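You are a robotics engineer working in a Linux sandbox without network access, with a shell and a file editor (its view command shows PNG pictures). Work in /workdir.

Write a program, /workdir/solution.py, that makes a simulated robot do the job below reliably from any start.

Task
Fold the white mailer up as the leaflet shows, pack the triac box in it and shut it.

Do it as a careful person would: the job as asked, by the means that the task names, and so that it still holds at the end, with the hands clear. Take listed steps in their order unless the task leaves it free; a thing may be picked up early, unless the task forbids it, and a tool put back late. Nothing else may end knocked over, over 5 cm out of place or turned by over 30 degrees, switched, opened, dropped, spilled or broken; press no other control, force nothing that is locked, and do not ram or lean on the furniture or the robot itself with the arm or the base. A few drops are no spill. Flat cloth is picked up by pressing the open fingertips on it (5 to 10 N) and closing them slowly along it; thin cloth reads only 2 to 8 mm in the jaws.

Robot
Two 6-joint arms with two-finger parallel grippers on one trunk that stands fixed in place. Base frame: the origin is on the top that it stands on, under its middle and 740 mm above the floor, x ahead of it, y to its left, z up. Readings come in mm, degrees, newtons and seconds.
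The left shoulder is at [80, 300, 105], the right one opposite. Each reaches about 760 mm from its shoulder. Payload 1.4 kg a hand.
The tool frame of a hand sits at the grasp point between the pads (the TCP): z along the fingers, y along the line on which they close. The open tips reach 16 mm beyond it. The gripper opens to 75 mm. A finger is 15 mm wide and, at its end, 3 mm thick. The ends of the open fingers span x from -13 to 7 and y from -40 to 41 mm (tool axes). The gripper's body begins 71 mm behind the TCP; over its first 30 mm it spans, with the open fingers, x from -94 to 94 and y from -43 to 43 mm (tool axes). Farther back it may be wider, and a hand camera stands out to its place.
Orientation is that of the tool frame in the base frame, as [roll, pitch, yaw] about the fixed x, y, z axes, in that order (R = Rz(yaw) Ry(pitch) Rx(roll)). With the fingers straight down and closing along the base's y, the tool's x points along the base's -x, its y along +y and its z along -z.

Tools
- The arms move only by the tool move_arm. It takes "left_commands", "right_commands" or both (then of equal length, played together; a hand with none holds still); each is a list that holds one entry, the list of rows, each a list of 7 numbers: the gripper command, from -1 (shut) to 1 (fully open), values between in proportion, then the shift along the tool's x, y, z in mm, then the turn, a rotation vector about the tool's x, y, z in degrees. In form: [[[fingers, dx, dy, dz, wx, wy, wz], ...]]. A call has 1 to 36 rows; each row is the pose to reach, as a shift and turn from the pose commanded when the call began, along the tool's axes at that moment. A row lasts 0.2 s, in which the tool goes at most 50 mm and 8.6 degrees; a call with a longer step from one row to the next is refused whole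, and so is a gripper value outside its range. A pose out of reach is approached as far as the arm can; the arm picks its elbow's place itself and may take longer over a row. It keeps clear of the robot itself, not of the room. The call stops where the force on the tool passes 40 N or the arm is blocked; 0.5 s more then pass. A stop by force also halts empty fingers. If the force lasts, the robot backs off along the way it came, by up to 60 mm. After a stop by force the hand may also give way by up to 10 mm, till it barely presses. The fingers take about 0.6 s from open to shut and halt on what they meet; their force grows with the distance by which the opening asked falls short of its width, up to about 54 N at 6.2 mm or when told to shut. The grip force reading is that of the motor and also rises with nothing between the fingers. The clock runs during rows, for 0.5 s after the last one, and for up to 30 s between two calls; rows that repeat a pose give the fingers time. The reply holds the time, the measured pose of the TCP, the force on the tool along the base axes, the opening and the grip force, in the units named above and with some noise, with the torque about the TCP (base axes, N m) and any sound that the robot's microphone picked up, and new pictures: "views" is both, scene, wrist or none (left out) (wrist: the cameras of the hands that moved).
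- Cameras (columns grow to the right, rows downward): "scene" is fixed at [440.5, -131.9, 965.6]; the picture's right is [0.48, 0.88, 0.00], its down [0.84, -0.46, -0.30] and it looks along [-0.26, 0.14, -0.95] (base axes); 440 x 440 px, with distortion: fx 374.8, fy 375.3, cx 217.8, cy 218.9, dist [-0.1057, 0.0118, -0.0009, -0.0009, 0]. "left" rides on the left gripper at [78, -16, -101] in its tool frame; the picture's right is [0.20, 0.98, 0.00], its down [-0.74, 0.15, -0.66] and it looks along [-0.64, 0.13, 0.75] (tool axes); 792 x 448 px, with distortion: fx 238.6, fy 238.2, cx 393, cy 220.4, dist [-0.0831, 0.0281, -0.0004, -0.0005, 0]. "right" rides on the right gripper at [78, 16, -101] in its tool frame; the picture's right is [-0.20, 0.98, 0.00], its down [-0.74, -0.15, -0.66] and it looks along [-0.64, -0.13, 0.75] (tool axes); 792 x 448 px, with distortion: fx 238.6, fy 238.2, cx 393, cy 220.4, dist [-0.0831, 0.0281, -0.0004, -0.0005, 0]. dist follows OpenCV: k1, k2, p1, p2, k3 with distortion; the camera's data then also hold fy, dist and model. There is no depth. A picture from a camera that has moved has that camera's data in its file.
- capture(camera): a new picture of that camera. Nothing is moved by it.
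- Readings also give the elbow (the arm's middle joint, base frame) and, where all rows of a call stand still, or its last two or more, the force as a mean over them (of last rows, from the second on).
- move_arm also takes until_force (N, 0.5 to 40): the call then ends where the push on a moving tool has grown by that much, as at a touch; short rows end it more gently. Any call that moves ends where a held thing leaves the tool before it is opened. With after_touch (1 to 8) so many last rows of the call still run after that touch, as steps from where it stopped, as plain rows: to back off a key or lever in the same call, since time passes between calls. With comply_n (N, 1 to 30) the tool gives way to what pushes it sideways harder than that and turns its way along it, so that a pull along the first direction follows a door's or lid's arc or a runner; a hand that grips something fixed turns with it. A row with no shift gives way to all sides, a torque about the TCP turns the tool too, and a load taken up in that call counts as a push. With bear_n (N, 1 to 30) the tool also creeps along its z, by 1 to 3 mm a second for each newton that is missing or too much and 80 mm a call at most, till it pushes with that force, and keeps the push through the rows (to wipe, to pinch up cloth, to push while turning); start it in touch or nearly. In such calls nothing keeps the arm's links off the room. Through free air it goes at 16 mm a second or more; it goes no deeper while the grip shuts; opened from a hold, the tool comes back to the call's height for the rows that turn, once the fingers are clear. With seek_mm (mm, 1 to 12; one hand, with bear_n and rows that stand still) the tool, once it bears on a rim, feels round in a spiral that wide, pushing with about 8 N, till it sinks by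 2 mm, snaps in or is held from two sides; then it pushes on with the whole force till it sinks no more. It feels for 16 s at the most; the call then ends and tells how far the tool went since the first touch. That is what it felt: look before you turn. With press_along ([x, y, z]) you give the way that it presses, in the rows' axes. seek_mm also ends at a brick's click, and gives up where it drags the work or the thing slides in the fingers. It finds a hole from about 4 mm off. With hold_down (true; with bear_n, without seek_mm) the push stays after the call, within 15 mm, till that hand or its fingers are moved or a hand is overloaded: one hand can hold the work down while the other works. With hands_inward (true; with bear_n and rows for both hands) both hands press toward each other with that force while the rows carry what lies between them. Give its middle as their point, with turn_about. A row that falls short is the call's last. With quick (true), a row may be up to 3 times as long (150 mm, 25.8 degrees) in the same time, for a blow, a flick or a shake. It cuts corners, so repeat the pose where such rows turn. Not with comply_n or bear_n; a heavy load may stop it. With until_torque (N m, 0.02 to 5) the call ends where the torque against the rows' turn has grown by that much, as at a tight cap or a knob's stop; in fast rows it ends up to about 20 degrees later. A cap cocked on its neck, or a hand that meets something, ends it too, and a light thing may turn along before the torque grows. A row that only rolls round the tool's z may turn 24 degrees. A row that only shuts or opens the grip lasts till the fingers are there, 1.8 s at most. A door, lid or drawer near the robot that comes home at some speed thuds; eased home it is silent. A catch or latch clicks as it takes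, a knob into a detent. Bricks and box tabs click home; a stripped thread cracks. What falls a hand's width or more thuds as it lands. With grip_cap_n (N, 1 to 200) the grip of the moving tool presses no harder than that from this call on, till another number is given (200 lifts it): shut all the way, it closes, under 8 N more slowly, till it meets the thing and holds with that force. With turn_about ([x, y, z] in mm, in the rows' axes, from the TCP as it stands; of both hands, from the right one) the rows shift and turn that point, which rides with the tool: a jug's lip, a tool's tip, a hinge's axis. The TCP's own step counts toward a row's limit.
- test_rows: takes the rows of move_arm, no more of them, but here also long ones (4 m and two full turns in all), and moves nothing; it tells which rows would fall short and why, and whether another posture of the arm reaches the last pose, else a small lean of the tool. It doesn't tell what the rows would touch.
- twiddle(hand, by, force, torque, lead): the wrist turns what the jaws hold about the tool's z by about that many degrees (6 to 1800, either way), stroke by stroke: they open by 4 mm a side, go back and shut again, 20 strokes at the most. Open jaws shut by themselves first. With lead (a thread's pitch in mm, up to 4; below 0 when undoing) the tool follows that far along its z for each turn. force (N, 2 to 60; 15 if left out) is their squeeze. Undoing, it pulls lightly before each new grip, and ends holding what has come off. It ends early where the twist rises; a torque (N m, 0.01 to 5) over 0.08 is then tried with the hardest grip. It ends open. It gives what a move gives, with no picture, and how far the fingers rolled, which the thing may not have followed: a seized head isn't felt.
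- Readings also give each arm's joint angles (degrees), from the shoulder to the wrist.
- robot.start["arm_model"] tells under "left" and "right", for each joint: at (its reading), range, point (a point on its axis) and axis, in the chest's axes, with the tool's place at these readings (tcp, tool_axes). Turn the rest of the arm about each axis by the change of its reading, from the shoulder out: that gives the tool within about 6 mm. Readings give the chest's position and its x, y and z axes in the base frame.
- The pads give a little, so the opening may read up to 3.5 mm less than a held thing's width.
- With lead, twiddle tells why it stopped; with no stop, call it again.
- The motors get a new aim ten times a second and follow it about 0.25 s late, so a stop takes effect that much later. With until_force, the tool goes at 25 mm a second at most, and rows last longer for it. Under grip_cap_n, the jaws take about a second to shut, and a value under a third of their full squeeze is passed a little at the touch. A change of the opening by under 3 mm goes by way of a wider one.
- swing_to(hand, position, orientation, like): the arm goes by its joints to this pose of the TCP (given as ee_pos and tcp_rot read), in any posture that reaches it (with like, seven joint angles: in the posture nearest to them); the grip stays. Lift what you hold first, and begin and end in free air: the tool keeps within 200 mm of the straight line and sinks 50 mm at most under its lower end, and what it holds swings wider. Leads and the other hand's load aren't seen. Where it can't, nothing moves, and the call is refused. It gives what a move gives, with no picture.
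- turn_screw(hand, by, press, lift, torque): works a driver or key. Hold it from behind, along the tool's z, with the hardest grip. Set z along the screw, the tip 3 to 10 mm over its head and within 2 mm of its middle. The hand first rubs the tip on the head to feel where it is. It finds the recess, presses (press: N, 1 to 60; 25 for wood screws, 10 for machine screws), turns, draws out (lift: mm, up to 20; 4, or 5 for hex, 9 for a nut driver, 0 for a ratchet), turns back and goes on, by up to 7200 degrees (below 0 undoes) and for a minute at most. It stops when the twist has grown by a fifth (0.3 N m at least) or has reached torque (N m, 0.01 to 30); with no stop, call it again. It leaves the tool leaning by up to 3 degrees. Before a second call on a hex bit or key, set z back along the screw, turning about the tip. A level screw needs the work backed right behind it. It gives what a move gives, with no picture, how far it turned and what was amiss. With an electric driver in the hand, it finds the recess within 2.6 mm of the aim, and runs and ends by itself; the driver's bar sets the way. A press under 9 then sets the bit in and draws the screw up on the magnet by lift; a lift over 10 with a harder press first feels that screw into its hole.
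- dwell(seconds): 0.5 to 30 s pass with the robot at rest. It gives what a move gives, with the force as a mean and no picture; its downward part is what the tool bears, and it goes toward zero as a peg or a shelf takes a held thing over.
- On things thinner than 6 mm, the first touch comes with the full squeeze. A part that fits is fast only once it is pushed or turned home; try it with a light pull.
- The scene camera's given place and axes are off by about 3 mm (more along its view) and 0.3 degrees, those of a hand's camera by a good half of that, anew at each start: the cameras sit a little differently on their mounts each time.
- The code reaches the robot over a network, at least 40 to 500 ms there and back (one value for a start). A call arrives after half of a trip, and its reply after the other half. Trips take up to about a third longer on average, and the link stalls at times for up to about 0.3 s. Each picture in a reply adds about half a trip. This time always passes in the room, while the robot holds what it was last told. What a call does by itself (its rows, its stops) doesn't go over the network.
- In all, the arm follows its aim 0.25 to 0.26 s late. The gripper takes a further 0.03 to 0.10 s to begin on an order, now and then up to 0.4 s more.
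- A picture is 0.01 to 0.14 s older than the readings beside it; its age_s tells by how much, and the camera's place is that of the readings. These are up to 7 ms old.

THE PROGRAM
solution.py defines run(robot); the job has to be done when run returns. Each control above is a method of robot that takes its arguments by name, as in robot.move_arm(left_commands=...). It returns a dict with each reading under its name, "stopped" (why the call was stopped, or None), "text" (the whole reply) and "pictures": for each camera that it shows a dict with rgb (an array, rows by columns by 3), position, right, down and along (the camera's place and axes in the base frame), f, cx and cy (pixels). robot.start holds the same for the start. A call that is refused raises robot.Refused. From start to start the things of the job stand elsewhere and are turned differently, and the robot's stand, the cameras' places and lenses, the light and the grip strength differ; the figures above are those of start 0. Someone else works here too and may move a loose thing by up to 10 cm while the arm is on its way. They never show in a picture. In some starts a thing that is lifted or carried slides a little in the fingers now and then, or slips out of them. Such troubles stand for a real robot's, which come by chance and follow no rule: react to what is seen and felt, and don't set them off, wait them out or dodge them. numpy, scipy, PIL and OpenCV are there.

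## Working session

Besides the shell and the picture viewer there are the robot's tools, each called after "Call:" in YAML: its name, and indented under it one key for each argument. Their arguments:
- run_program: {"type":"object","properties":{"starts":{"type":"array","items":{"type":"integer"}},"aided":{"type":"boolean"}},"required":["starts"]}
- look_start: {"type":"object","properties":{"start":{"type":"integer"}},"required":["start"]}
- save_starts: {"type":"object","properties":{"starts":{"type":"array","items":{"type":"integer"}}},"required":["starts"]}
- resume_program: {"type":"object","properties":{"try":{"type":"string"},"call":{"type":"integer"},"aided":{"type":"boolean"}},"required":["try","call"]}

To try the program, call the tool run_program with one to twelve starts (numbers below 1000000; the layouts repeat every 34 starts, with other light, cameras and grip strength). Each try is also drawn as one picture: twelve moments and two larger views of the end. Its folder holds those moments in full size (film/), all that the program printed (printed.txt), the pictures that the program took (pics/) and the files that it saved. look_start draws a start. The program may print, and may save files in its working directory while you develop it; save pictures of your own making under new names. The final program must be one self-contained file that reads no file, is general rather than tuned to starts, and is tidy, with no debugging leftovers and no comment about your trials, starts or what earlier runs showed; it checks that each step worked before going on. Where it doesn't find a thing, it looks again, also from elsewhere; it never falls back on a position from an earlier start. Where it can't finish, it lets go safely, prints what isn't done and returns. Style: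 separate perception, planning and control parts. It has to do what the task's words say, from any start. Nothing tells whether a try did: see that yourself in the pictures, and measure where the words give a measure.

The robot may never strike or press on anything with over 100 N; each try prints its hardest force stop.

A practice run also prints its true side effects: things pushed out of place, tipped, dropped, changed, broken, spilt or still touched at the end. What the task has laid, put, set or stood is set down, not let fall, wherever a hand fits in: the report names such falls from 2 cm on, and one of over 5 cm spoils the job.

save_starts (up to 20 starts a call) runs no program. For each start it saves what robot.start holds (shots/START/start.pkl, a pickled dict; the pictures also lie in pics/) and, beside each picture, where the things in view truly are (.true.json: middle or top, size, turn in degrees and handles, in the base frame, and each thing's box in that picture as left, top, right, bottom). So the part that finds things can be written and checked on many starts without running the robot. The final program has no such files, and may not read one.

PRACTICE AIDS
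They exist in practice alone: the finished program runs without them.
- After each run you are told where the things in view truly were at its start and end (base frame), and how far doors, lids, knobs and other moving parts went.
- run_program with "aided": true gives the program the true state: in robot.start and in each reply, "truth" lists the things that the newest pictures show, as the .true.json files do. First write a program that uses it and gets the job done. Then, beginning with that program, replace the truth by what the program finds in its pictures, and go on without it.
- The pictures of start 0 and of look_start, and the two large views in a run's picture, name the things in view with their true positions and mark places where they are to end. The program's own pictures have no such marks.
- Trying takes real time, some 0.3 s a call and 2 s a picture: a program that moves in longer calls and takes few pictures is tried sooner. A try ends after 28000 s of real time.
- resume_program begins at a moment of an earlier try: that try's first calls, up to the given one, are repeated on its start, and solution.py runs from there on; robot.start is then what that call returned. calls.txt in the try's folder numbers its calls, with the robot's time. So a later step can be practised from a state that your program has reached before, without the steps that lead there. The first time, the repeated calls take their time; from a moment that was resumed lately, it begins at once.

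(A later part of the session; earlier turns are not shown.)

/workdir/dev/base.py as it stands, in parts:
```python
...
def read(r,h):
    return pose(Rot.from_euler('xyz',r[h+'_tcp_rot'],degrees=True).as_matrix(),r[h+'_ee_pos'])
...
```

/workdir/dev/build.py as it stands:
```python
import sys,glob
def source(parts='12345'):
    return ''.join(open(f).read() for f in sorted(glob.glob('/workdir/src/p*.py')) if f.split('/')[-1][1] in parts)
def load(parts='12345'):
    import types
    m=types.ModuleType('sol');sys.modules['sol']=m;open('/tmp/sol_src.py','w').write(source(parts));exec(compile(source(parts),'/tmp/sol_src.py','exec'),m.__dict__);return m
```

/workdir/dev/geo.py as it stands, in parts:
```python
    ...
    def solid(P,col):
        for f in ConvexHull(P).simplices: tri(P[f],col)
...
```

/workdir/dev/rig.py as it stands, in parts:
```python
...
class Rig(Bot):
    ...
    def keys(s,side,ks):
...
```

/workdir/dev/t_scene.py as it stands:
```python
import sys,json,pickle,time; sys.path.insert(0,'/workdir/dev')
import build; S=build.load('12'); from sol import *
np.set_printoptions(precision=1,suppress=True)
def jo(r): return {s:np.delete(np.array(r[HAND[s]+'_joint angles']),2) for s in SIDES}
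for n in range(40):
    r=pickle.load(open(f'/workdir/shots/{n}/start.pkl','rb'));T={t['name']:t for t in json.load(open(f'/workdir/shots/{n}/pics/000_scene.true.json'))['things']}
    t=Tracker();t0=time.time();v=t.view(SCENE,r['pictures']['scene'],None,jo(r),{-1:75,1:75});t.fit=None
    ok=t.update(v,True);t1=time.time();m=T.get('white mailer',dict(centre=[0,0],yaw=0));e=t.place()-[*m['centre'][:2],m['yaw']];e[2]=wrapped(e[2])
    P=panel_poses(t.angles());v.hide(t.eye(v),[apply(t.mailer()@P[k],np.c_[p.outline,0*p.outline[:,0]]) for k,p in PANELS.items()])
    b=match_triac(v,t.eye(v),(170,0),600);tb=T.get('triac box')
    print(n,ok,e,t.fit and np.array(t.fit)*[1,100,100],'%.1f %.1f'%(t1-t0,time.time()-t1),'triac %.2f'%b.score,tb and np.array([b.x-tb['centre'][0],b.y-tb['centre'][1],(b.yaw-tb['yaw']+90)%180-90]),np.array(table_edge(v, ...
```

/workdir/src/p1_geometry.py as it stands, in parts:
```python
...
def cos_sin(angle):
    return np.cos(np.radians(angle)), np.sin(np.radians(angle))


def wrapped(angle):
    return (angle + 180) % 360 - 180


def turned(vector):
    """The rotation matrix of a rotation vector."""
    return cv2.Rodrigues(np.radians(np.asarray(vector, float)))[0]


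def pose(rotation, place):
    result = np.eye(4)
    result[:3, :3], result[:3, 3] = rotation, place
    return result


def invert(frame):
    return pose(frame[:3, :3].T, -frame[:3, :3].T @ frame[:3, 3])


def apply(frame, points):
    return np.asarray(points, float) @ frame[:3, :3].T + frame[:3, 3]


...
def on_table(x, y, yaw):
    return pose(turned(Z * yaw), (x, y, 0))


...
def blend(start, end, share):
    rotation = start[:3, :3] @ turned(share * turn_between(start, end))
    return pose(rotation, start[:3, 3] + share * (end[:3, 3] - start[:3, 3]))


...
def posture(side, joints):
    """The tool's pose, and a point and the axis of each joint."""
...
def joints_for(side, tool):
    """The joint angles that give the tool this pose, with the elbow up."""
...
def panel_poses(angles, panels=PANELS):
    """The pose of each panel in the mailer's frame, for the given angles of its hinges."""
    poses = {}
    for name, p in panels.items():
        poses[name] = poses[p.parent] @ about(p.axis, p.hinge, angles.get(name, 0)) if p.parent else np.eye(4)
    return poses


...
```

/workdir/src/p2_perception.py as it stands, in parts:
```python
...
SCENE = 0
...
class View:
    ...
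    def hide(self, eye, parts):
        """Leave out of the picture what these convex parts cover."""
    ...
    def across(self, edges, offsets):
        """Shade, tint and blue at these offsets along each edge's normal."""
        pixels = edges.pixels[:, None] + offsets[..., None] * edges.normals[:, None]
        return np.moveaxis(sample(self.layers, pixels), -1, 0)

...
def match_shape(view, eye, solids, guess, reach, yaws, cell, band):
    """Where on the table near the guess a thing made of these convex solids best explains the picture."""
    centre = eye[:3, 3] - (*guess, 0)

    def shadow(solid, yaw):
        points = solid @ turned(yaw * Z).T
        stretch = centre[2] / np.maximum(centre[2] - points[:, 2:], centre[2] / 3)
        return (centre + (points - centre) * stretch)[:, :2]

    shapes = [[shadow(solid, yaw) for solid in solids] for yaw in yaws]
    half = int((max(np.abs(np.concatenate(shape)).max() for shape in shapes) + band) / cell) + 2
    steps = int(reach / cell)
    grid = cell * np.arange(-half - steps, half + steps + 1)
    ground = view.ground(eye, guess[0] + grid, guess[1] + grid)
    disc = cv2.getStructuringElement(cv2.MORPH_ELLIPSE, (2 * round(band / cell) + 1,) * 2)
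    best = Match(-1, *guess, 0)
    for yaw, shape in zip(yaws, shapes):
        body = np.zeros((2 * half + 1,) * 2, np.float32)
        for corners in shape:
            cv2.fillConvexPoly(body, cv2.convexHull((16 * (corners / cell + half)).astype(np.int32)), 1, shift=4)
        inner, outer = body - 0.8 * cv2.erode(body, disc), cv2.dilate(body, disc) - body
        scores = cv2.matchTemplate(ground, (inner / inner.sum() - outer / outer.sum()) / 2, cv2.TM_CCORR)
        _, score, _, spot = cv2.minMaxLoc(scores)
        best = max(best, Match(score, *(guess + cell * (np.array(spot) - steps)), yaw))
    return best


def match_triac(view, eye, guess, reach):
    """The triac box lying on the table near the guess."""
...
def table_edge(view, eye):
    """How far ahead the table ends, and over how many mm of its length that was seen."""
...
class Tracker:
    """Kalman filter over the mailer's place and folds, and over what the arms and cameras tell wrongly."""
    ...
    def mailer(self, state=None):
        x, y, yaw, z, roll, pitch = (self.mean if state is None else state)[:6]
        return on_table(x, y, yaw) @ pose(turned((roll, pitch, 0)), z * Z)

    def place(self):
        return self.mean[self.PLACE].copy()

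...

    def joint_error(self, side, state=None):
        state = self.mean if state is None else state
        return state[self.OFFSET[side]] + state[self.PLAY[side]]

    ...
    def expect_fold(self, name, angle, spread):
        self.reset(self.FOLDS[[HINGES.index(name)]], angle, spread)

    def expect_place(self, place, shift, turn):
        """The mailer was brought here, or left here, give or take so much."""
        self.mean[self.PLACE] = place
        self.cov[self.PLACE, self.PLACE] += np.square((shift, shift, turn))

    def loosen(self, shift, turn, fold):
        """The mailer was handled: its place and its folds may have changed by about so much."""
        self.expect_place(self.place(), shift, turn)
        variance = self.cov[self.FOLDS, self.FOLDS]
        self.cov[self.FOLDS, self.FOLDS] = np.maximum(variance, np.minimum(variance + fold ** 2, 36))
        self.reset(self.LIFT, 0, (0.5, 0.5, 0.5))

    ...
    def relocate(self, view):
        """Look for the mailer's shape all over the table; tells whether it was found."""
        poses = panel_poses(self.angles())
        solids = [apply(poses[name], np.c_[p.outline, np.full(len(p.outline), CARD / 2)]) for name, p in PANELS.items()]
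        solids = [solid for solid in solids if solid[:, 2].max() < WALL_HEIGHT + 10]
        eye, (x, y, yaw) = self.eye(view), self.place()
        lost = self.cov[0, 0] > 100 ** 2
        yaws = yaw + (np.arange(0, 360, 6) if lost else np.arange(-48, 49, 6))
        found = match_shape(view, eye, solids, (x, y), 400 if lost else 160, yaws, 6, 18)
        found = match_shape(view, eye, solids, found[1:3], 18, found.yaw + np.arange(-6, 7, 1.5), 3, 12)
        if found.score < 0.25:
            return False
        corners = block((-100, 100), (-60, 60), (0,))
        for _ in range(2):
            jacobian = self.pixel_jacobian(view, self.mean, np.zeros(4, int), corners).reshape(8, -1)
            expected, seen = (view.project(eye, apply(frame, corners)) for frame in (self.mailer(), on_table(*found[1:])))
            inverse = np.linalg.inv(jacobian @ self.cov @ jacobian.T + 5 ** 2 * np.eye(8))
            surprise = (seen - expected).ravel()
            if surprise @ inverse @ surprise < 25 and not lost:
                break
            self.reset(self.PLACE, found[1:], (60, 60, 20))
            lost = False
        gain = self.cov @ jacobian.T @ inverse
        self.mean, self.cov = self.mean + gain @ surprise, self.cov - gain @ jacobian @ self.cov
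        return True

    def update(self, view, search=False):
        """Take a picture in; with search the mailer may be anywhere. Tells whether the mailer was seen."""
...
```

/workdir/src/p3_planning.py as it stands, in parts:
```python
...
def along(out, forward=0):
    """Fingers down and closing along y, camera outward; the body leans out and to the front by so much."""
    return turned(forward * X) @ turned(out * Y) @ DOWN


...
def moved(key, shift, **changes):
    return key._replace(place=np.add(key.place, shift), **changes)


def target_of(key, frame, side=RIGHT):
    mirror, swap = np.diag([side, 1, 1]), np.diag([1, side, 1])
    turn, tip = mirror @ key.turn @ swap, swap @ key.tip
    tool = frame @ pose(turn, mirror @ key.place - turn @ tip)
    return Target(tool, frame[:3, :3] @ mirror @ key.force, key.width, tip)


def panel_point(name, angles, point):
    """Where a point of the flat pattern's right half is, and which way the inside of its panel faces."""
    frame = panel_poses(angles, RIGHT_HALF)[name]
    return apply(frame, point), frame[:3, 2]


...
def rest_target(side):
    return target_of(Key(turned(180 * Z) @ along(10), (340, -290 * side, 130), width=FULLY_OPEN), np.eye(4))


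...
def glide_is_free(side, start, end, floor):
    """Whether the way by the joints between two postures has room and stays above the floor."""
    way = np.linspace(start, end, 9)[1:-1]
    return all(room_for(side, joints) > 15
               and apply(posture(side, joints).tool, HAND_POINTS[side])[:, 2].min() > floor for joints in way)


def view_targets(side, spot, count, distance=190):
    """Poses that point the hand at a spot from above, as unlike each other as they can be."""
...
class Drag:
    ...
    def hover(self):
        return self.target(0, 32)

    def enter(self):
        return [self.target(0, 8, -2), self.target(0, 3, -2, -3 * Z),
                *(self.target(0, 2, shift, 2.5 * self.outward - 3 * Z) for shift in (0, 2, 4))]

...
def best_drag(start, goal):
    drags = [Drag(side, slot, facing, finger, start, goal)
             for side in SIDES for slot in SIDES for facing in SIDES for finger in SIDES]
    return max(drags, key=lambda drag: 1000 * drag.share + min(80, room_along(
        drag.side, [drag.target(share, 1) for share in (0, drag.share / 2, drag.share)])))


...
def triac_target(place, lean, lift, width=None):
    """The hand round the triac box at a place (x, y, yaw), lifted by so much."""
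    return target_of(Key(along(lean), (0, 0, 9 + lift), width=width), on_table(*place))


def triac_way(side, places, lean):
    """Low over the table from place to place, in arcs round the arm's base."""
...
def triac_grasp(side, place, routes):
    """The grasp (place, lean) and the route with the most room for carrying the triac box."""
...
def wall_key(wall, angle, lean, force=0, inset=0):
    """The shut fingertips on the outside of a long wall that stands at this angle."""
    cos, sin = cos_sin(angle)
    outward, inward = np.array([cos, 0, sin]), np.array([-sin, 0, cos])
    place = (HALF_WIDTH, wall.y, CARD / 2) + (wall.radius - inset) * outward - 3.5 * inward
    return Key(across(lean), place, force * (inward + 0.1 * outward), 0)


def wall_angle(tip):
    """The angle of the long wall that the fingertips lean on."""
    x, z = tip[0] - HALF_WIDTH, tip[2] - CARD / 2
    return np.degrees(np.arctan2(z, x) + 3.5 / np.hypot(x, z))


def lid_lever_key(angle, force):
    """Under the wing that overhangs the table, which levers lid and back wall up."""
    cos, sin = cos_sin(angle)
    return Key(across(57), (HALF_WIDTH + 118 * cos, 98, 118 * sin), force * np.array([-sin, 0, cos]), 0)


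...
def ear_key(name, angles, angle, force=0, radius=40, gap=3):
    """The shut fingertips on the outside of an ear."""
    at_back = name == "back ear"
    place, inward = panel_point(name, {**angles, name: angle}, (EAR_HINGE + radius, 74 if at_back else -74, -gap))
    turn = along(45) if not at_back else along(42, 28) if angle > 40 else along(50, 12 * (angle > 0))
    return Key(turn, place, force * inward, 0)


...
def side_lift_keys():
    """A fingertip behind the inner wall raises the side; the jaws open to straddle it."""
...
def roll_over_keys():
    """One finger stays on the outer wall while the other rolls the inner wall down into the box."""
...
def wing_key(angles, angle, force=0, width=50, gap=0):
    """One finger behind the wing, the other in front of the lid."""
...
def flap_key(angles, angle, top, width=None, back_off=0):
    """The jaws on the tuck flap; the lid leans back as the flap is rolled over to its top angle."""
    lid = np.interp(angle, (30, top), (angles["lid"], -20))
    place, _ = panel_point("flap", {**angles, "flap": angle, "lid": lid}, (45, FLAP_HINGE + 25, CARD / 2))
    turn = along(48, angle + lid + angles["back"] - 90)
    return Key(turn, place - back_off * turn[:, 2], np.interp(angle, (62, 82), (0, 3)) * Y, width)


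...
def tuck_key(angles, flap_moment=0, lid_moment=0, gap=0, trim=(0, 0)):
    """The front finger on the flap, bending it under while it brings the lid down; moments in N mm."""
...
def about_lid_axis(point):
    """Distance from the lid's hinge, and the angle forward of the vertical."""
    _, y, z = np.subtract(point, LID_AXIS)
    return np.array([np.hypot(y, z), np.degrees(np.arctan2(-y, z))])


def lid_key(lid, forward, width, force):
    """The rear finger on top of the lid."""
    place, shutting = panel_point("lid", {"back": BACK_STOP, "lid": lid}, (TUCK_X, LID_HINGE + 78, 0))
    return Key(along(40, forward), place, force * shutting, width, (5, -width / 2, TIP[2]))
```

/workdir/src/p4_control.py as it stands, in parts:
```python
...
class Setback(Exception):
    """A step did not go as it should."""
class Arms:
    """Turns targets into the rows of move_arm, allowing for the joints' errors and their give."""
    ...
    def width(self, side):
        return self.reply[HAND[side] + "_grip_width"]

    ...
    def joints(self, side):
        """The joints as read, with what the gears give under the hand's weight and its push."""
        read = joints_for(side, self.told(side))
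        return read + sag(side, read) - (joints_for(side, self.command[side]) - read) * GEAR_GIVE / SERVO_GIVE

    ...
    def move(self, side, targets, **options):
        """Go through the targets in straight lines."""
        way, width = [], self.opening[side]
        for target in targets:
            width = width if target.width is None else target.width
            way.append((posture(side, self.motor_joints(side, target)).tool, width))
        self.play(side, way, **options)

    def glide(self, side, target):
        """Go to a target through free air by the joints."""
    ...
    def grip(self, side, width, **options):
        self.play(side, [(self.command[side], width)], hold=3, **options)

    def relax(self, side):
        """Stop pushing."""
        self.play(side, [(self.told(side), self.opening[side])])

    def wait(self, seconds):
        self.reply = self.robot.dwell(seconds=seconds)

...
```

```bash
cd /workdir/src; cat > p5_job.py <<'E'


# ======================================================================================
# The job: the leaflet's steps, each checked and tried again where it did not work
# ======================================================================================

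class Job:
    TRIES = 3

    def __init__(self, robot):
        self.tracker = Tracker()
        self.arms = Arms(robot, self.tracker)
        self.quarter = 0      # the keys' frame is turned by this from the mailer's
        self.edge = None      # how far ahead the table ends
        self.triac = None     # where the triac box lies
        self.holder = None    # the hand that holds the front wall, with the frame and lean of its grip

    def steps(self):
        return [("find the mailer", self.find_mailer),
                ("make room for the mailer", self.park_triac),
                ("slide the mailer to the table's edge", self.slide_to_edge),
                ("raise the back wall", self.raise_back_wall),
                ("raise the front wall", self.raise_front_wall),
                ("fold the left ears in", lambda: self.fold_ears(LEFT)),
                ("fold the left side wall", lambda: self.fold_side(LEFT)),
                ("fold the right ears in", lambda: self.fold_ears(RIGHT)),
                ("fold the right side wall", lambda: self.fold_side(RIGHT)),
                ("pack the triac box", self.pack),
                ("bend the left wing", lambda: self.bend_wing(LEFT)),
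                ("bend the right wing", lambda: self.bend_wing(RIGHT)),
                ("bend the tuck flap", self.bend_flap),
                ("shut the lid", self.shut_lid)]

    def run(self):
        steps = self.steps()
        for number, (name, step) in enumerate(steps):
            if not self.attempt(name, step):
                print("Not done:", "; ".join(name for name, _ in steps[number:]))
                return
        print("The mailer is folded, packed and shut.")

    def attempt(self, name, step):
        for number in range(self.TRIES):
            try:
                if number:
                    self.survey()
                step()
                return True
            except (Setback, self.arms.robot.Refused) as trouble:
                print(f"Setback at '{name}': {trouble}")
                self.let_go()
        return False

    # ---- Moving and looking

    def frame(self):
        x, y, yaw = self.tracker.place()
        return on_table(x, y, yaw + self.quarter)

    def angle(self, name, side=RIGHT):
        return self.tracker.angles()[own(side, name)]

    def angles(self, side):
        return {name: self.angle(name, side) for name in list(RIGHT_HALF)[1:]}

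    def expect(self, side, name, angle, spread):
        self.tracker.expect_fold(own(side, name), angle, spread)

    def check(self, side, name, low, high):
        if not low <= self.angle(name, side) <= high:
            raise Setback(f"the {own(side, name)} stands at {self.angle(name, side):.0f} degrees")

    def tip(self, side, tip=TIP):
        """Where a point of the hand is, in the terms of that hand's keys."""
        return apply(invert(self.frame()) @ self.arms.tool(side), np.multiply(tip, (1, side, 1))) * (side, 1, 1)

    def go(self, side, *keys, frame=None, **options):
        frame = self.frame() if frame is None else frame
        self.arms.move(side, [target_of(key, frame, side) for key in keys], **options)

    def travel(self, side, target):
        """Glide to a target, by way of the resting pose where the direct way is too tight."""
        start, end = self.arms.joints(side), joints_for(side, target.tool)
        floor = min(45, min(apply(posture(side, joints).tool, HAND_POINTS[side])[:, 2].min() for joints in (start, end)) - 8)
        if not glide_is_free(side, start, end, floor):
            self.arms.glide(side, rest_target(side)._replace(width=None))
        self.arms.glide(side, target)

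    def rest(self, side):
        self.arms.glide(side, rest_target(side))

    def look(self, camera, search=False):
        """Take a picture and bring the mailer's place and folds up to date; tells whether it was seen."""
        view = self.arms.view(camera)
        return (not search and self.tracker.update(view)) or self.tracker.update(view, search=True)

    def approach(self, side, key):
        """Glide to a key in free air and look from there; follow the mailer if it has moved."""
        for _ in range(3):
            aim = target_of(key, self.frame(), side)
            self.arms.glide(side, aim)
            if not self.look(side) and not self.look(SCENE):
                return
            if np.linalg.norm(target_of(key, self.frame(), side).tool[:3, 3] - aim.tool[:3, 3]) < 15:
                return

    def overlook(self, side, count=1, search=False):
        """Look at the mailer from above; tells whether it was seen."""
        seen = False
        for target in view_targets(side, apply(self.tracker.mailer(), (0, 40, 20)), count):
            self.travel(side, target)
            seen |= self.look(side, search and not seen)
        return seen

    def survey(self):
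        """Find the mailer and its folds anew, with both hands at rest."""
        self.tracker.loosen(15, 6, 6)
        seen = False
        for side in SIDES:
            seen |= self.overlook(side)
            self.rest(side)
        if not seen and not self.look(SCENE, search=True):
            raise Setback("the mailer is not to be seen")

    def let_go(self):
        """Open what grips, draw both hands back along their fingers and bring them to rest."""
        self.holder = None
        for side in SIDES:
            try:
                self.arms.relax(side)
                self.arms.grip(side, min(self.arms.width(side) + 14, FULLY_OPEN), grip_cap_n=200)
                tool = self.arms.tool(side)
                back = tool @ pose(np.eye(3), -50 * Z)
                up = pose(back[:3, :3], np.maximum(back[:3, 3], (-np.inf, -np.inf, 225)))
                if np.linalg.norm(tool[:3, 3] - rest_target(side).tool[:3, 3]) > 40:
                    self.arms.move(side, [Target(back), Target(up)])
                self.rest(side)
            except (Setback, self.arms.robot.Refused) as trouble:
                print(f"The {HAND[side]} hand could not be drawn back: {trouble}")

    # ---- Finding things and making room

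    def find_mailer(self):
        """Find the blank, and learn the errors of both arms from views of it."""
        self.look(SCENE, search=True)
        for side in SIDES:
            if not self.overlook(side, search=True):
                self.look(SCENE, search=True)
            if not self.overlook(side, 4, search=True):
                raise Setback("the mailer is not to be seen")
            self.rest(side)

    def find_edge(self):
        for side in SIDES:
            for target in view_targets(side, np.array([320, -60.0 * side, 0]), 1, 230):
                self.travel(side, target)
                view = self.arms.view(side)
                self.tracker.update(view)
                edge, length = table_edge(view, self.tracker.eye(view))
                self.rest(side)
                if length > 100:
                    return edge
        raise Setback("the table's edge is not to be seen")

    def see_triac(self, camera, guess, reach):
        view = self.arms.view(camera)
        eye = self.tracker.eye(view)
        view.hide(eye, self.tracker.solids(self.tracker.mailer()))
        found = match_triac(view, eye, guess, reach)
        if found.score > 0.4:
            self.triac = np.array(found[1:])
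        return found.score > 0.4

    def find_triac(self):
        """Search with the scene camera, then with the hands."""
        if self.see_triac(SCENE, (170, 0), 620):
            return
        for side in SIDES:
            for spot in ((150, -170 * side), (150, -470 * side)):
                for target in view_targets(side, np.array([*spot, 0.0]), 1, 230):
                    self.travel(side, target)
                    if self.see_triac(side, spot, 260):
                        self.rest(side)
                        return
            self.rest(side)
        raise Setback("the triac box is not to be seen")

    def triac_side(self):
        return LEFT if self.triac[1] > 0 else RIGHT

    def parking_spot(self, side):
        return min(230, self.edge - 65), -350 * side

    def pick_triac(self, routes):
        """Grip the triac box; gives the hand, its lean and the way to the end of the best route."""
        for _ in range(4):
            side, expected = self.triac_side(), self.triac
            grasp, lean, route = triac_grasp(side, expected, routes(side))
            self.travel(side, triac_target(grasp, lean, 75, FULLY_OPEN))
            if not self.see_triac(side, expected[:2], 40):
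                self.rest(side)
                self.find_triac()
            elif np.linalg.norm(self.triac[:2] - expected[:2]) < 20 and abs(wrapped(2 * (self.triac[2] - expected[2]))) < 30:
                break
        else:
            raise Setback("the triac box is not where it was seen")
        grasp = (*self.triac[:2], grasp[2] + wrapped(2 * (self.triac[2] - grasp[2])) / 2)
        self.arms.move(side, [triac_target(grasp, lean, 40), triac_target(grasp, lean, 0)], step=14, hold=1)
        self.arms.grip(side, 0, grip_cap_n=20)
        self.check_triac_held(side)
        return side, lean, [grasp, *route]

    def check_triac_held(self, side):
        if abs(self.arms.width(side) - TRIAC_SIZE[1] + 2) > 6:
            raise Setback("the triac box is not in the hand")

    def park_triac(self):
        """Set the triac box aside if it lies where the mailer is to be worked on."""
        self.edge = self.edge or self.find_edge()
        self.find_triac()
        if abs(self.triac[1]) > 330:
            return
        side, lean, places = self.pick_triac(lambda side: [[(*self.parking_spot(side), yaw)] for yaw in (0, 180)])
        self.arms.move(side, triac_way(side, places, lean) + [triac_target(places[-1], lean, -1)], hold=1, carrying=True)
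        self.check_triac_held(side)
        self.arms.grip(side, FULLY_OPEN, grip_cap_n=200)
        self.triac = np.array(places[-1])
        self.arms.move(side, [triac_target(places[-1], lean, 75)])
        self.rest(side)

    def slide_to_edge(self):
        """Turn the blank so that one row of ears and a wing overhang the table, where fingers get under them."""
        goal = np.array([self.edge - 50, 50, 180])
        for _ in range(6):
            off = self.tracker.place() - goal
            if -7 < off[0] < 9 and abs(off[1]) < 20 and abs(wrapped(off[2])) < 4:
                return
            self.drag(goal)
        raise Setback("the blank does not follow the finger")

    def drag(self, goal):
        plan = best_drag(self.tracker.place(), goal)
        if not plan.share:
            raise Setback("no slot of the blank is within reach")
        side = plan.side
        self.travel(side, plan.hover())
        seen = self.look(side)
        if seen and np.linalg.norm(self.tracker.place()[:2] - plan.start[:2]) < 15:
            plan.start = self.tracker.place()
            self.arms.move(side, plan.enter(), step=10, hold=1)
            self.arms.move(side, plan.way(), step=8, turn=4, hold=1)
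            self.arms.move(side, [plan.target(plan.share, height) for height in (2, 40)], step=10)
            self.tracker.expect_place(plan.place(plan.share), 5, 3)
        if not self.overlook(side):
            self.tracker.expect_place(self.tracker.place(), 150, 60)
            if not self.look(side, search=True) and not self.look(SCENE, search=True):
                raise Setback("the mailer is not to be seen")
        self.rest(side)

    # ---- Front and back wall

    def hold_floor(self, side, turn, x, y, force):
        self.go(side, Key(turn, (x, y, 30), width=0), Key(turn, (x, y, 8)), step=14)
        self.go(side, Key(turn, (x, y, 1), -force * Z), step=12, hold=1)

    def push_wall_over(self, wall):
        """Push a long wall round to 135 degrees, harder where it lags."""
        extra = 0
        for angle, force, lean in wall.arc:
            if angle > self.angle(wall.name) - 20:
                self.go(wall.side, wall_key(wall, angle, lean, force + extra), step=8, hold=1)
                extra = np.clip(extra + 0.12 * (angle - wall_angle(self.tip(wall.side))), -2, 5)

    def crease_wall(self, wall, extra):
        """Press the wall far over for a while, so that it springs back no farther than upright."""
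        cos, sin = cos_sin(15)
        for angle, force in ((143, 0.7 * wall.press), (148, wall.press + extra)):
            key = wall_key(wall, angle, wall.press_lean)
            self.go(wall.side, key._replace(force=force * np.array([-sin, 0, -cos])), step=5, hold=2)
        self.expect(wall.side, wall.name, 90, 12)
        self.arms.wait(20)
        self.go(wall.side, *(wall_key(wall, angle, max(wall.press_lean + 5, 55 * (angle < 120)), inset=3)
                             for angle in (140, 130, 110, 90, 75)))
        self.tracker.loosen(3, 2, 3)

    def lever_back_wall(self):
        self.approach(RIGHT, Key(across(57), (205, 98, 30), width=0))
        self.go(RIGHT, Key(across(57), (205, 98, -22)), Key(across(57), (172, 98, -22)), step=12, hold=1)
        self.expect(RIGHT, "back", 50, 15)
        self.go(RIGHT, *(lid_lever_key(angle, 1.8) for angle in (10, 25, 42, 60, 76, 90, 105)), step=14, hold=10)
        self.go(RIGHT, *(lid_lever_key(angle, 0) for angle in (90, 70, 50, 38)), Key(across(62), (140, 60, 45)))
        self.tracker.loosen(1.5, 1.5, 3)
        self.look(LEFT)
        self.check(RIGHT, "back", 38, 120)

    def raise_back_wall(self):
        self.quarter = 90
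        if self.angle("back") < 20:
            self.slide_to_edge()
        for extra in (0, 3, 6):
            if self.angle("back") >= 83:
                break
            self.approach(LEFT, Key(across(49), (30, 0, 50), width=0))
            self.hold_floor(LEFT, across(49), 30, 0, 19)
            if self.angle("back") < 38:
                self.lever_back_wall()
            else:
                self.approach(RIGHT, Key(across(62), (190, 0, 30), width=0))
            self.go(RIGHT, Key(across(62), (105, 0, 28)), hold=1)
            self.push_wall_over(BACK_WALL)
            self.go(LEFT, Key(across(49), (30, 0, 6)), Key(across(49), (30, 0, 12)))
            self.go(LEFT, Key(across(49), (120, 0, 25)), Key(across(45), (220, 0, 36)), step=30)
            self.crease_wall(BACK_WALL, extra)
            self.go(RIGHT, Key(across(57), (140, 0, 50)), Key(across(50), (190, 0, 70)))
            self.approach(LEFT, Key(across(45), (160, 20, 80)))
        self.check(RIGHT, "back", 78, 100)

    def raise_front_wall(self):
        self.quarter = 90
        holding = across(0, 25)
        self.arms.glide(RIGHT, target_of(OVER_THE_LID[0]._replace(width=0), self.frame()))
        self.go(RIGHT, *OVER_THE_LID, Key(holding, (-40, -10, 70)), step=35, hold=2)
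        self.look(RIGHT)
        for extra in (0, 3, 6):
            if self.angle("front") >= 85:
                break
            self.go(RIGHT, Key(holding, (0, -5, 60)))
            self.hold_floor(RIGHT, holding, 0, -5, 22)
            self.approach(LEFT, Key(across(55), (122, FRONT_WALL.y, 25), width=0))
            if self.angle("front") < 30:
                self.go(LEFT, Key(across(55), (120, FRONT_WALL.y, -18)), Key(across(55), (90, FRONT_WALL.y, -18)),
                        step=12, hold=1)
            self.push_wall_over(FRONT_WALL)
            self.crease_wall(FRONT_WALL, extra)
            self.go(LEFT, Key(across(55), (110, FRONT_WALL.y, 50)))
            self.go(RIGHT, Key(holding, (0, -5, 6)), Key(holding, (0, -5, 75)))
            self.approach(LEFT, Key(across(35), (170, 20, 100)))
        self.check(RIGHT, "front", 82, 100)
        self.rest(LEFT)
        self.quarter = 0
        self.go(RIGHT, Key(along(15), (20, -30, 100)))

    # ---- Holding and carrying the mailer by its front wall

    def take(self, side, lean):
        self.approach(side, Key(along(lean), WALL_GRIP + 50 * Z, width=30))
        top = panel_point("front", self.angles(side), (WALL_GRIP[0], -HALF_WIDTH - 42, CARD / 2))[0]
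        self.go(side, Key(along(lean), top + 15 * Z), Key(along(lean), WALL_GRIP), step=14, hold=1)
        self.arms.grip(side, 0, grip_cap_n=200)
        self.holder = side, self.frame(), lean
        self.tracker.loosen(2, 1.5, 2)
        if not 0.7 < self.arms.width(side) < 6:
            raise Setback("the front wall is not in the hand")

    def move_holder(self, lift=0, roll=0, press=0):
        side, frame, lean = self.holder
        self.go(side, Key(turned(roll * Y) @ along(lean), WALL_GRIP + lift * Z, -press * Z), frame=frame, step=10, hold=1)

    def carry(self, goal):
        side, start, lean = self.holder
        end = on_table(*goal)
        way = [target_of(Key(along(lean), WALL_GRIP + lift * Z), blend(start, end, share), side)
               for share, lift in [(share, 8) for share in np.linspace(0, 1, 12)] + [(1, 0)]]
        self.tracker.expect_place(goal, 4, 2.5)
        self.holder = side, end, lean
        self.arms.move(side, way, step=12, hold=1, carrying=True)

    def release(self):
        side, frame, lean = self.holder
        self.move_holder()
        self.arms.grip(side, 20)
        self.go(side, Key(along(lean), WALL_GRIP + (5, 0, 50)), frame=frame)
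        self.holder = None
        self.tracker.loosen(2.5, 1.5, 2)

    def hold_for(self, worker):
        """Bring the mailer where this hand can work on its side, and hold it there with the other."""
        side, self.quarter = -worker, 0
        if self.holder and self.holder[0] == side:
            return
        if self.holder:
            self.release()
            self.stand_by(worker)
        goal = np.array([min(250, self.edge - 58), 45 * worker, 270])
        for _ in range(3):
            off = self.tracker.place() - goal
            if np.linalg.norm(off[:2]) < 14 and abs(wrapped(off[2])) < 7:
                break
            self.take(side, 15 if abs(wrapped(off[2])) > 40 else 40)
            self.carry(goal)
            self.release()
            self.stand_by(worker)
        else:
            raise Setback("the mailer does not come along")
        self.take(side, 40)
        self.move_holder(press=8)

    def stand_by(self, side, width=0):
        self.approach(side, Key(along(35, 10), (170, -30, 110), width=width))

    # ---- Ears and side walls

    def fold_ears(self, side):
        self.hold_for(side)
        for name in ("front ear", "back ear"):
            for top in (146, 156, 162):
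                if self.angle(name, side) >= 80:
                    break
                self.fold_ear(side, name, top)
            self.check(side, name, 76, 110)
        if self.angle("back") < 86:
            self.nudge_back_wall(side)

    def fold_ear(self, side, name, top):
        first = max(self.angle(name, side), 0) - 20
        self.approach(side, moved(ear_key(name, self.angles(side), min(first, 0), radius=43, gap=10), (35, 0, 15)))
        angles = self.angles(side)
        behind = ear_key(name, angles, first, radius=43, gap=10)
        self.go(side, moved(behind, (25, 0, 0)), behind, step=15)
        self.expect(side, name, 90, 25)
        self.go(side, *(ear_key(name, angles, angle, 1.5) for angle in np.linspace(first + 10, top, 9)), step=12, hold=1)
        self.arms.wait(12)
        back = [ear_key(name, angles, angle, radius=38, gap=4.5) for angle in (140, 120, 90)]
        self.go(side, *back, moved(back[-1], (15, 0, 45)), step=15)
        self.tracker.loosen(1.5, 1.5, 2)
        self.stand_by(side)

    def nudge_back_wall(self, side):
        """Draw the lid forward by its wing, which sets the back wall upright."""
        self.go(side, Key(along(50), (160, 40, 100)), Key(along(58), (150, 104, 108)), Key(along(58), (98, 104, 108)), step=25)
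        self.go(side, Key(along(58), (98, 42, 108)), step=10, hold=2)
        self.go(side, Key(along(58), (98, 70, 108)), Key(along(58), (150, 70, 108)), step=15)
        self.expect(side, "back", 88, 4)
        self.tracker.loosen(1.5, 1.5, 2)
        self.stand_by(side)

    def fold_side(self, side):
        self.fold_ears(side)
        self.lift_side(side)
        self.roll_side_over(side)
        self.tracker.loosen(2, 1.5, 2)
        for name, angle, spread in (("outer wall", 89, 15), ("wall top", 82, 3), ("inner wall", 97, 3)):
            self.expect(side, name, angle, spread)
        self.stand_by(side)
        self.check(side, "outer wall", 84, 98)

    def lift_side(self, side):
        """The holder tips the mailer so that the fingertips get under the end of the side."""
        turn = turned(15 * Z) @ across(54)
        self.approach(side, Key(turn, (220, 0, 40), width=0))
        self.move_holder(lift=12, roll=4)
        self.go(side, Key(turn, (215, 0, 8)), Key(turn, (174, 0, 7)), step=12, hold=1)
        self.go(side, Key(turn, (174, 0, 16)))
        self.move_holder(lift=-1)
        self.move_holder(press=8)
        for name in ("outer wall", "wall top", "inner wall"):
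            self.expect(side, name, 6, 5)
        self.tracker.loosen(3, 2, 1)
        self.look(side)
        for key in side_lift_keys():
            self.go(side, key, step=12, hold=1)

    def roll_side_over(self, side):
        for key in roll_over_keys():
            self.go(side, key, step=8, turn=5, hold=1)
        for rock in (8, 11, 14):
            self.go(side, Key(across(-rock, 36), (82, -7, 21), width=0), hold=4, grip_cap_n=20)
            self.go(side, Key(across(0.7 * rock, 36), (84, -7, 22)), turn=3, hold=2)
            self.go(side, Key(across(0, 36), (84.6, -7, 22)), turn=3, hold=2)
            if self.arms.width(side) < 12:
                break
            self.go(side, Key(across(-rock, 36), (79, -7, 21), width=25), hold=2)
        seated = Key(across(0, 36), (84.6, -7, 18), width=0)
        self.go(side, seated._replace(force=-16 * Z), step=4, hold=2, grip_cap_n=12)
        self.go(side, seated)
        self.arms.grip(side, 26, grip_cap_n=200)
        self.go(side, Key(across(10, 36), (90, -25, 80)), Key(across(20, 30), (170, -20, 100)))

    # ---- Packing

    def pack(self):
        if self.holder:
            holder = self.holder[0]
            self.release()
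            self.stand_by(holder)
        for side in SIDES:
            self.rest(side)

        def routes(side):
            x, y, _ = apply(self.frame(), (175 * side, -3, 0))
            return [[(*self.parking_spot(side), 180), (x, y, self.tracker.place()[2] + 90 - 90 * side)]]

        side, lean, places = self.pick_triac(routes)
        self.arms.move(side, triac_way(side, places, lean), carrying=True)
        self.go(side, *(Key(along(lean), place) for place in ((165, -6, 74), (0, -6, 74), (0, -2, 60))), carrying=True)
        self.go(side, Key(along(lean), (0, -2, 12), -3 * Z), step=12, hold=2, carrying=True)
        self.check_triac_held(side)
        self.go(side, Key(along(lean), (0, -2, 12), width=63), hold=3, grip_cap_n=200)
        self.go(side, Key(along(lean), (0, -6, 72)), Key(along(lean), (130, -20, 85)))
        self.tracker.loosen(2, 1, 1)

    # ---- Wings, flap and lid

    def steady(self, side):
        """Keep the mailer in place by pressing on the triac box in it."""
        turn = along(36, 26)
        self.approach(side, Key(turn, (110, -40, 110), width=0))
        self.go(side, Key(turn, (25, -8, 70)), Key(turn, (25, -8, 40)))
        self.go(side, Key(turn, (25, -8, 33), -16 * Z), step=12, hold=1)

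    def unsteady(self, side):
        self.go(side, *(Key(along(36, 26), place) for place in ((25, -8, 38), (30, -15, 70), (110, -40, 110))), hold=2)

    def bend_wing(self, side):
        self.arms.glide(side, target_of(Key(along(45), (170, 0, 110)), self.frame(), side))
        self.steady(-side)
        self.approach(side, moved(wing_key(self.angles(side), 0, gap=12), (40, 0, 0)))
        angles = self.angles(side)
        self.go(side, wing_key(angles, 0, gap=12), wing_key(angles, 0, gap=3), step=15)
        self.expect(side, "wing", 98, 25)
        for pair, force in (((10, 25), 3.6), ((40, 55), 4.4), ((70, 85), 4.4), ((100, 115), 4.4)):
            self.go(side, *(wing_key(angles, angle, force) for angle in pair), step=10, hold=1)
        self.go(side, wing_key(angles, 130, 3.5, 36), wing_key(angles, 145, 2, 26), step=10, hold=1)
        self.go(side, wing_key(angles, 175, 0, 8)._replace(width=0), hold=4, grip_cap_n=15)
        self.arms.wait(5)
        free = wing_key(angles, 90, gap=2)
        self.go(side, wing_key(angles, 150, 0, 28), wing_key(angles, 120, 0, 45), free, step=10, grip_cap_n=200)
        self.go(side, moved(free, (60, 0, 10)))
        self.tracker.loosen(2.5, 2, 3)
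        self.unsteady(-side)
        self.stand_by(side, None)
        self.check(side, "wing", 85, 125)

    def bend_flap(self, top=112):
        self.steady(LEFT)
        self.go(RIGHT, Key(along(60, 10), (140, 50, 170), width=50))
        self.go(RIGHT, flap_key(self.angles(RIGHT), 0, top, 50, 45), hold=2)
        self.look(RIGHT)
        angles = self.angles(RIGHT)
        self.go(RIGHT, flap_key(angles, 0, top), step=15, hold=1)
        self.arms.grip(RIGHT, 0)
        if self.arms.width(RIGHT) < 0.7:
            raise Setback("the flap is not in the hand")
        self.expect(RIGHT, "flap", 61, 15)
        self.go(RIGHT, *(flap_key(angles, angle, top) for angle in np.linspace(0, top, 9)[1:]), hold=1)
        self.arms.wait(4)
        self.go(RIGHT, *(flap_key(angles, angle, top) for angle in np.linspace(top, 62, 4)[1:]))
        self.go(RIGHT, flap_key(angles, 62, top, 24), hold=2)
        self.go(RIGHT, flap_key(angles, 62, top, back_off=50))
        self.expect(RIGHT, "lid", -6, 4)
        self.tracker.loosen(5, 3, 3)
        self.unsteady(LEFT)
        self.look(LEFT)
        self.check(RIGHT, "flap", 45, 90)

    def press_side_wall(self, side):
        """Keep the mailer in place by pressing on top of a side wall, clear of the lid's way."""
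        above = Key(across(38, 5), (84.5, -14, 58), width=0, tip=(0, -2.3, TIP[2]))
        self.approach(side, moved(above, (25, 0, 27)))
        self.go(side, above, hold=1)
        for force in (4, 16):
            self.go(side, moved(above, -7 * Z, force=force * np.array([-0.2, 0, -1])), step=8, hold=1)
        return above

    def shut_lid(self):
        above = self.press_side_wall(LEFT)
        self.go(RIGHT, Key(along(45, 30), (110, 0, 200), width=TUCK_WIDTH))
        self.go(RIGHT, moved(tuck_key(self.angles(RIGHT), gap=12), (60, 0, 15)), hold=2)
        self.look(RIGHT)
        self.tuck(self.angles(RIGHT))
        self.go(RIGHT, lid_key(74, 25, TUCK_WIDTH, 2.5), lid_key(76, 8, TUCK_WIDTH + 4, 2.5), lid_key(78, 0, 44, 3),
                step=8, turn=5, hold=1)
        self.go(RIGHT, lid_key(84, 0, 44, 4), lid_key(88, 0, 44, 7), step=8, hold=1)
        self.go(RIGHT, lid_key(88, 0, 44, 13), step=8, hold=1)
        self.arms.wait(10)
        self.go(RIGHT, lid_key(88, 0, 44, 0), moved(lid_key(88, 0, 44, 0), 30 * Z), step=10)
        self.go(RIGHT, Key(along(40), (150, -20, 130)))
        self.go(LEFT, moved(above, -5 * Z), moved(above, 8 * Z), moved(above, (70, 0, 50)), step=10)
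        self.tracker.loosen(3, 2, 2)
        self.stand_by(RIGHT, None)
        self.check(RIGHT, "lid", 84, 100)
        for side in SIDES:
            self.rest(side)

    def tuck(self, start):
        """Bring the lid down with the flap bent under, so that it passes inside the front wall."""
        self.go(RIGHT, tuck_key(start, gap=12), hold=1)
        self.go(RIGHT, tuck_key({"back": BACK_STOP, "lid": start["lid"] + 5, "flap": start["flap"] + 5}, 40, 100),
                step=8, hold=1)
        for name, angle, spread in (("back", 90, 2), ("lid", 90, 15), ("flap", 88, 4)):
            self.expect(RIGHT, name, angle, spread)
        trim = np.zeros(2)
        for lid, flap in TUCK_WAY:
            if lid > start["lid"] + 5:
                key = tuck_key({"back": BACK_STOP, "lid": lid, "flap": flap}, 40 + 1.2 * (flap - 61), 130, trim=trim)
                self.go(RIGHT, key, step=10, hold=1)
                off = about_lid_axis(self.tip(RIGHT, key.tip)) - about_lid_axis(key.place)
                trim = np.clip(trim + off * (0.25, -0.15), -2, (7, 2))


def run(robot):
    Job(robot).run()
E
python - <<'E'
import re
p='/workdir/src/p2_perception.py';s=open(p).read()
s=s.replace('''        poses = panel_poses(self.angles())
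        solids = [apply(poses[name], np.c_[p.outline, np.full(len(p.outline), CARD / 2)]) for name, p in PANELS.items()]
        solids = [solid for solid in solids if solid[:, 2].max() < WALL_HEIGHT + 10]
''','''        solids = [solid for solid in self.solids(np.eye(4)) if solid[:, 2].max() < WALL_HEIGHT + 10]
''')
s=s.replace('''    def joint_error(self''','''    def solids(self, frame):
        """The corners of all panels, for a mailer that lies at this frame."""
        return [apply(frame @ folded, np.c_[p.outline, np.full(len(p.outline), CARD / 2)])
                for p, folded in zip(PANELS.values(), panel_poses(self.angles()).values())]

    def joint_error(self''')
s=s.replace('''        scores = cv2.matchTemplate(ground, (inner / inner.sum() - outer / outer.sum()) / 2, cv2.TM_CCORR)
        _, score, _, spot = cv2.minMaxLoc(scores)
''','''        covered, clear = (cv2.matchTemplate(ground, area / abs(area.sum()), cv2.TM_CCORR) for area in (inner, -outer))
        _, score, _, spot = cv2.minMaxLoc((covered + clear) / 4 + np.minimum(covered, clear) / 2)
''')
open(p,'w').write(s)
E
cd /workdir; python dev/t_scene.py | cut -c1-110 | awk '{print $1,$2; }' | tr '\n' ' '; python dev/t_scene.py | sed 's/.*triac//' | cut -c1-26| tr '\n' '|'
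```

```text
0 True 1 True 2 True 3 True 4 False 5 False 6 True 7 True 8 False 9 True 10 False 11 True 12 True 13 True 14 True 15 True 16 True 17 True 18 True 19 False 20 True 21 False 22 True 23 True 24 True 25 False 26 False 27 True 28 True 29 True 30 True 31 True 32 True 33 True 34 True 35 True 36 True 37 True 38 True 39 True  0.42 [-3.  7.  1.] [345. | 0.32 [-11.   3.   2.] [34| 0.61 [5. 3. 2.] [353.  53| 0.38 [-11.  14.   5.] [38| 0.28 [-134.  -42.   67.] | 0.25 [25. 12. 63.] [391. | 0.30 [-120. -688.  -77.] | 0.37 [-21.   7.   2.] [32| 0.38 [-7. 25.  1.] [341. | 0.34 [-272. -317.   47.] | 0.24 [-6. 12.  9.] [343. | 0.50 [ -9. -13.   3.] [29| 0.34 [-11.   3.   1.] [28| 0.70 [3. 1. 1.] [399.  44| 0.26 [-269.   40.    2.] | 0.57 [-9. -6.  1.] [343. | 0.38 [ 6.  6. -1.] [351. | 0.22 [-472. -597.   59.] | 0.37 [4. 2. 1.] [299.  24| 0.29 [-396.  121.  -43.] | 0.27 [-464. -406.  -76.] | 0.27 [-300.   34.  -30.] | 0.38 [ 1.  8. -2.] [399. | 0.24 [ -75. -457.   49.] | 0.29 [-8. 15.  0.] [345. | 0.24 [  3.  13. -16.] [29| 0.32 [   3. -470.   61.] | 0.24 [-129. -536.   70.] | 0.41 [-5.  8. -3.] [293. | 0.34 [ -4. -10. -13.] [34| 0.24 [-121. -535.   75.] | 0.62 [ 9. -8.  1.] [419. | 0.29 [-120. -546.    3.] | 0.34 [-1.  9.  0.] [347. | 0.54 [-4.  1.  1.] [337. | 0.25 [-1. -2. -8.] [337. | 0.33 [ 1. -8. 10.] [345. | 0.36 [-8. 11.  5.] [391. | 0.39 [-5.  7.  9.] [289. | 0.28 [ 1. -6. 11.] [393. |
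```

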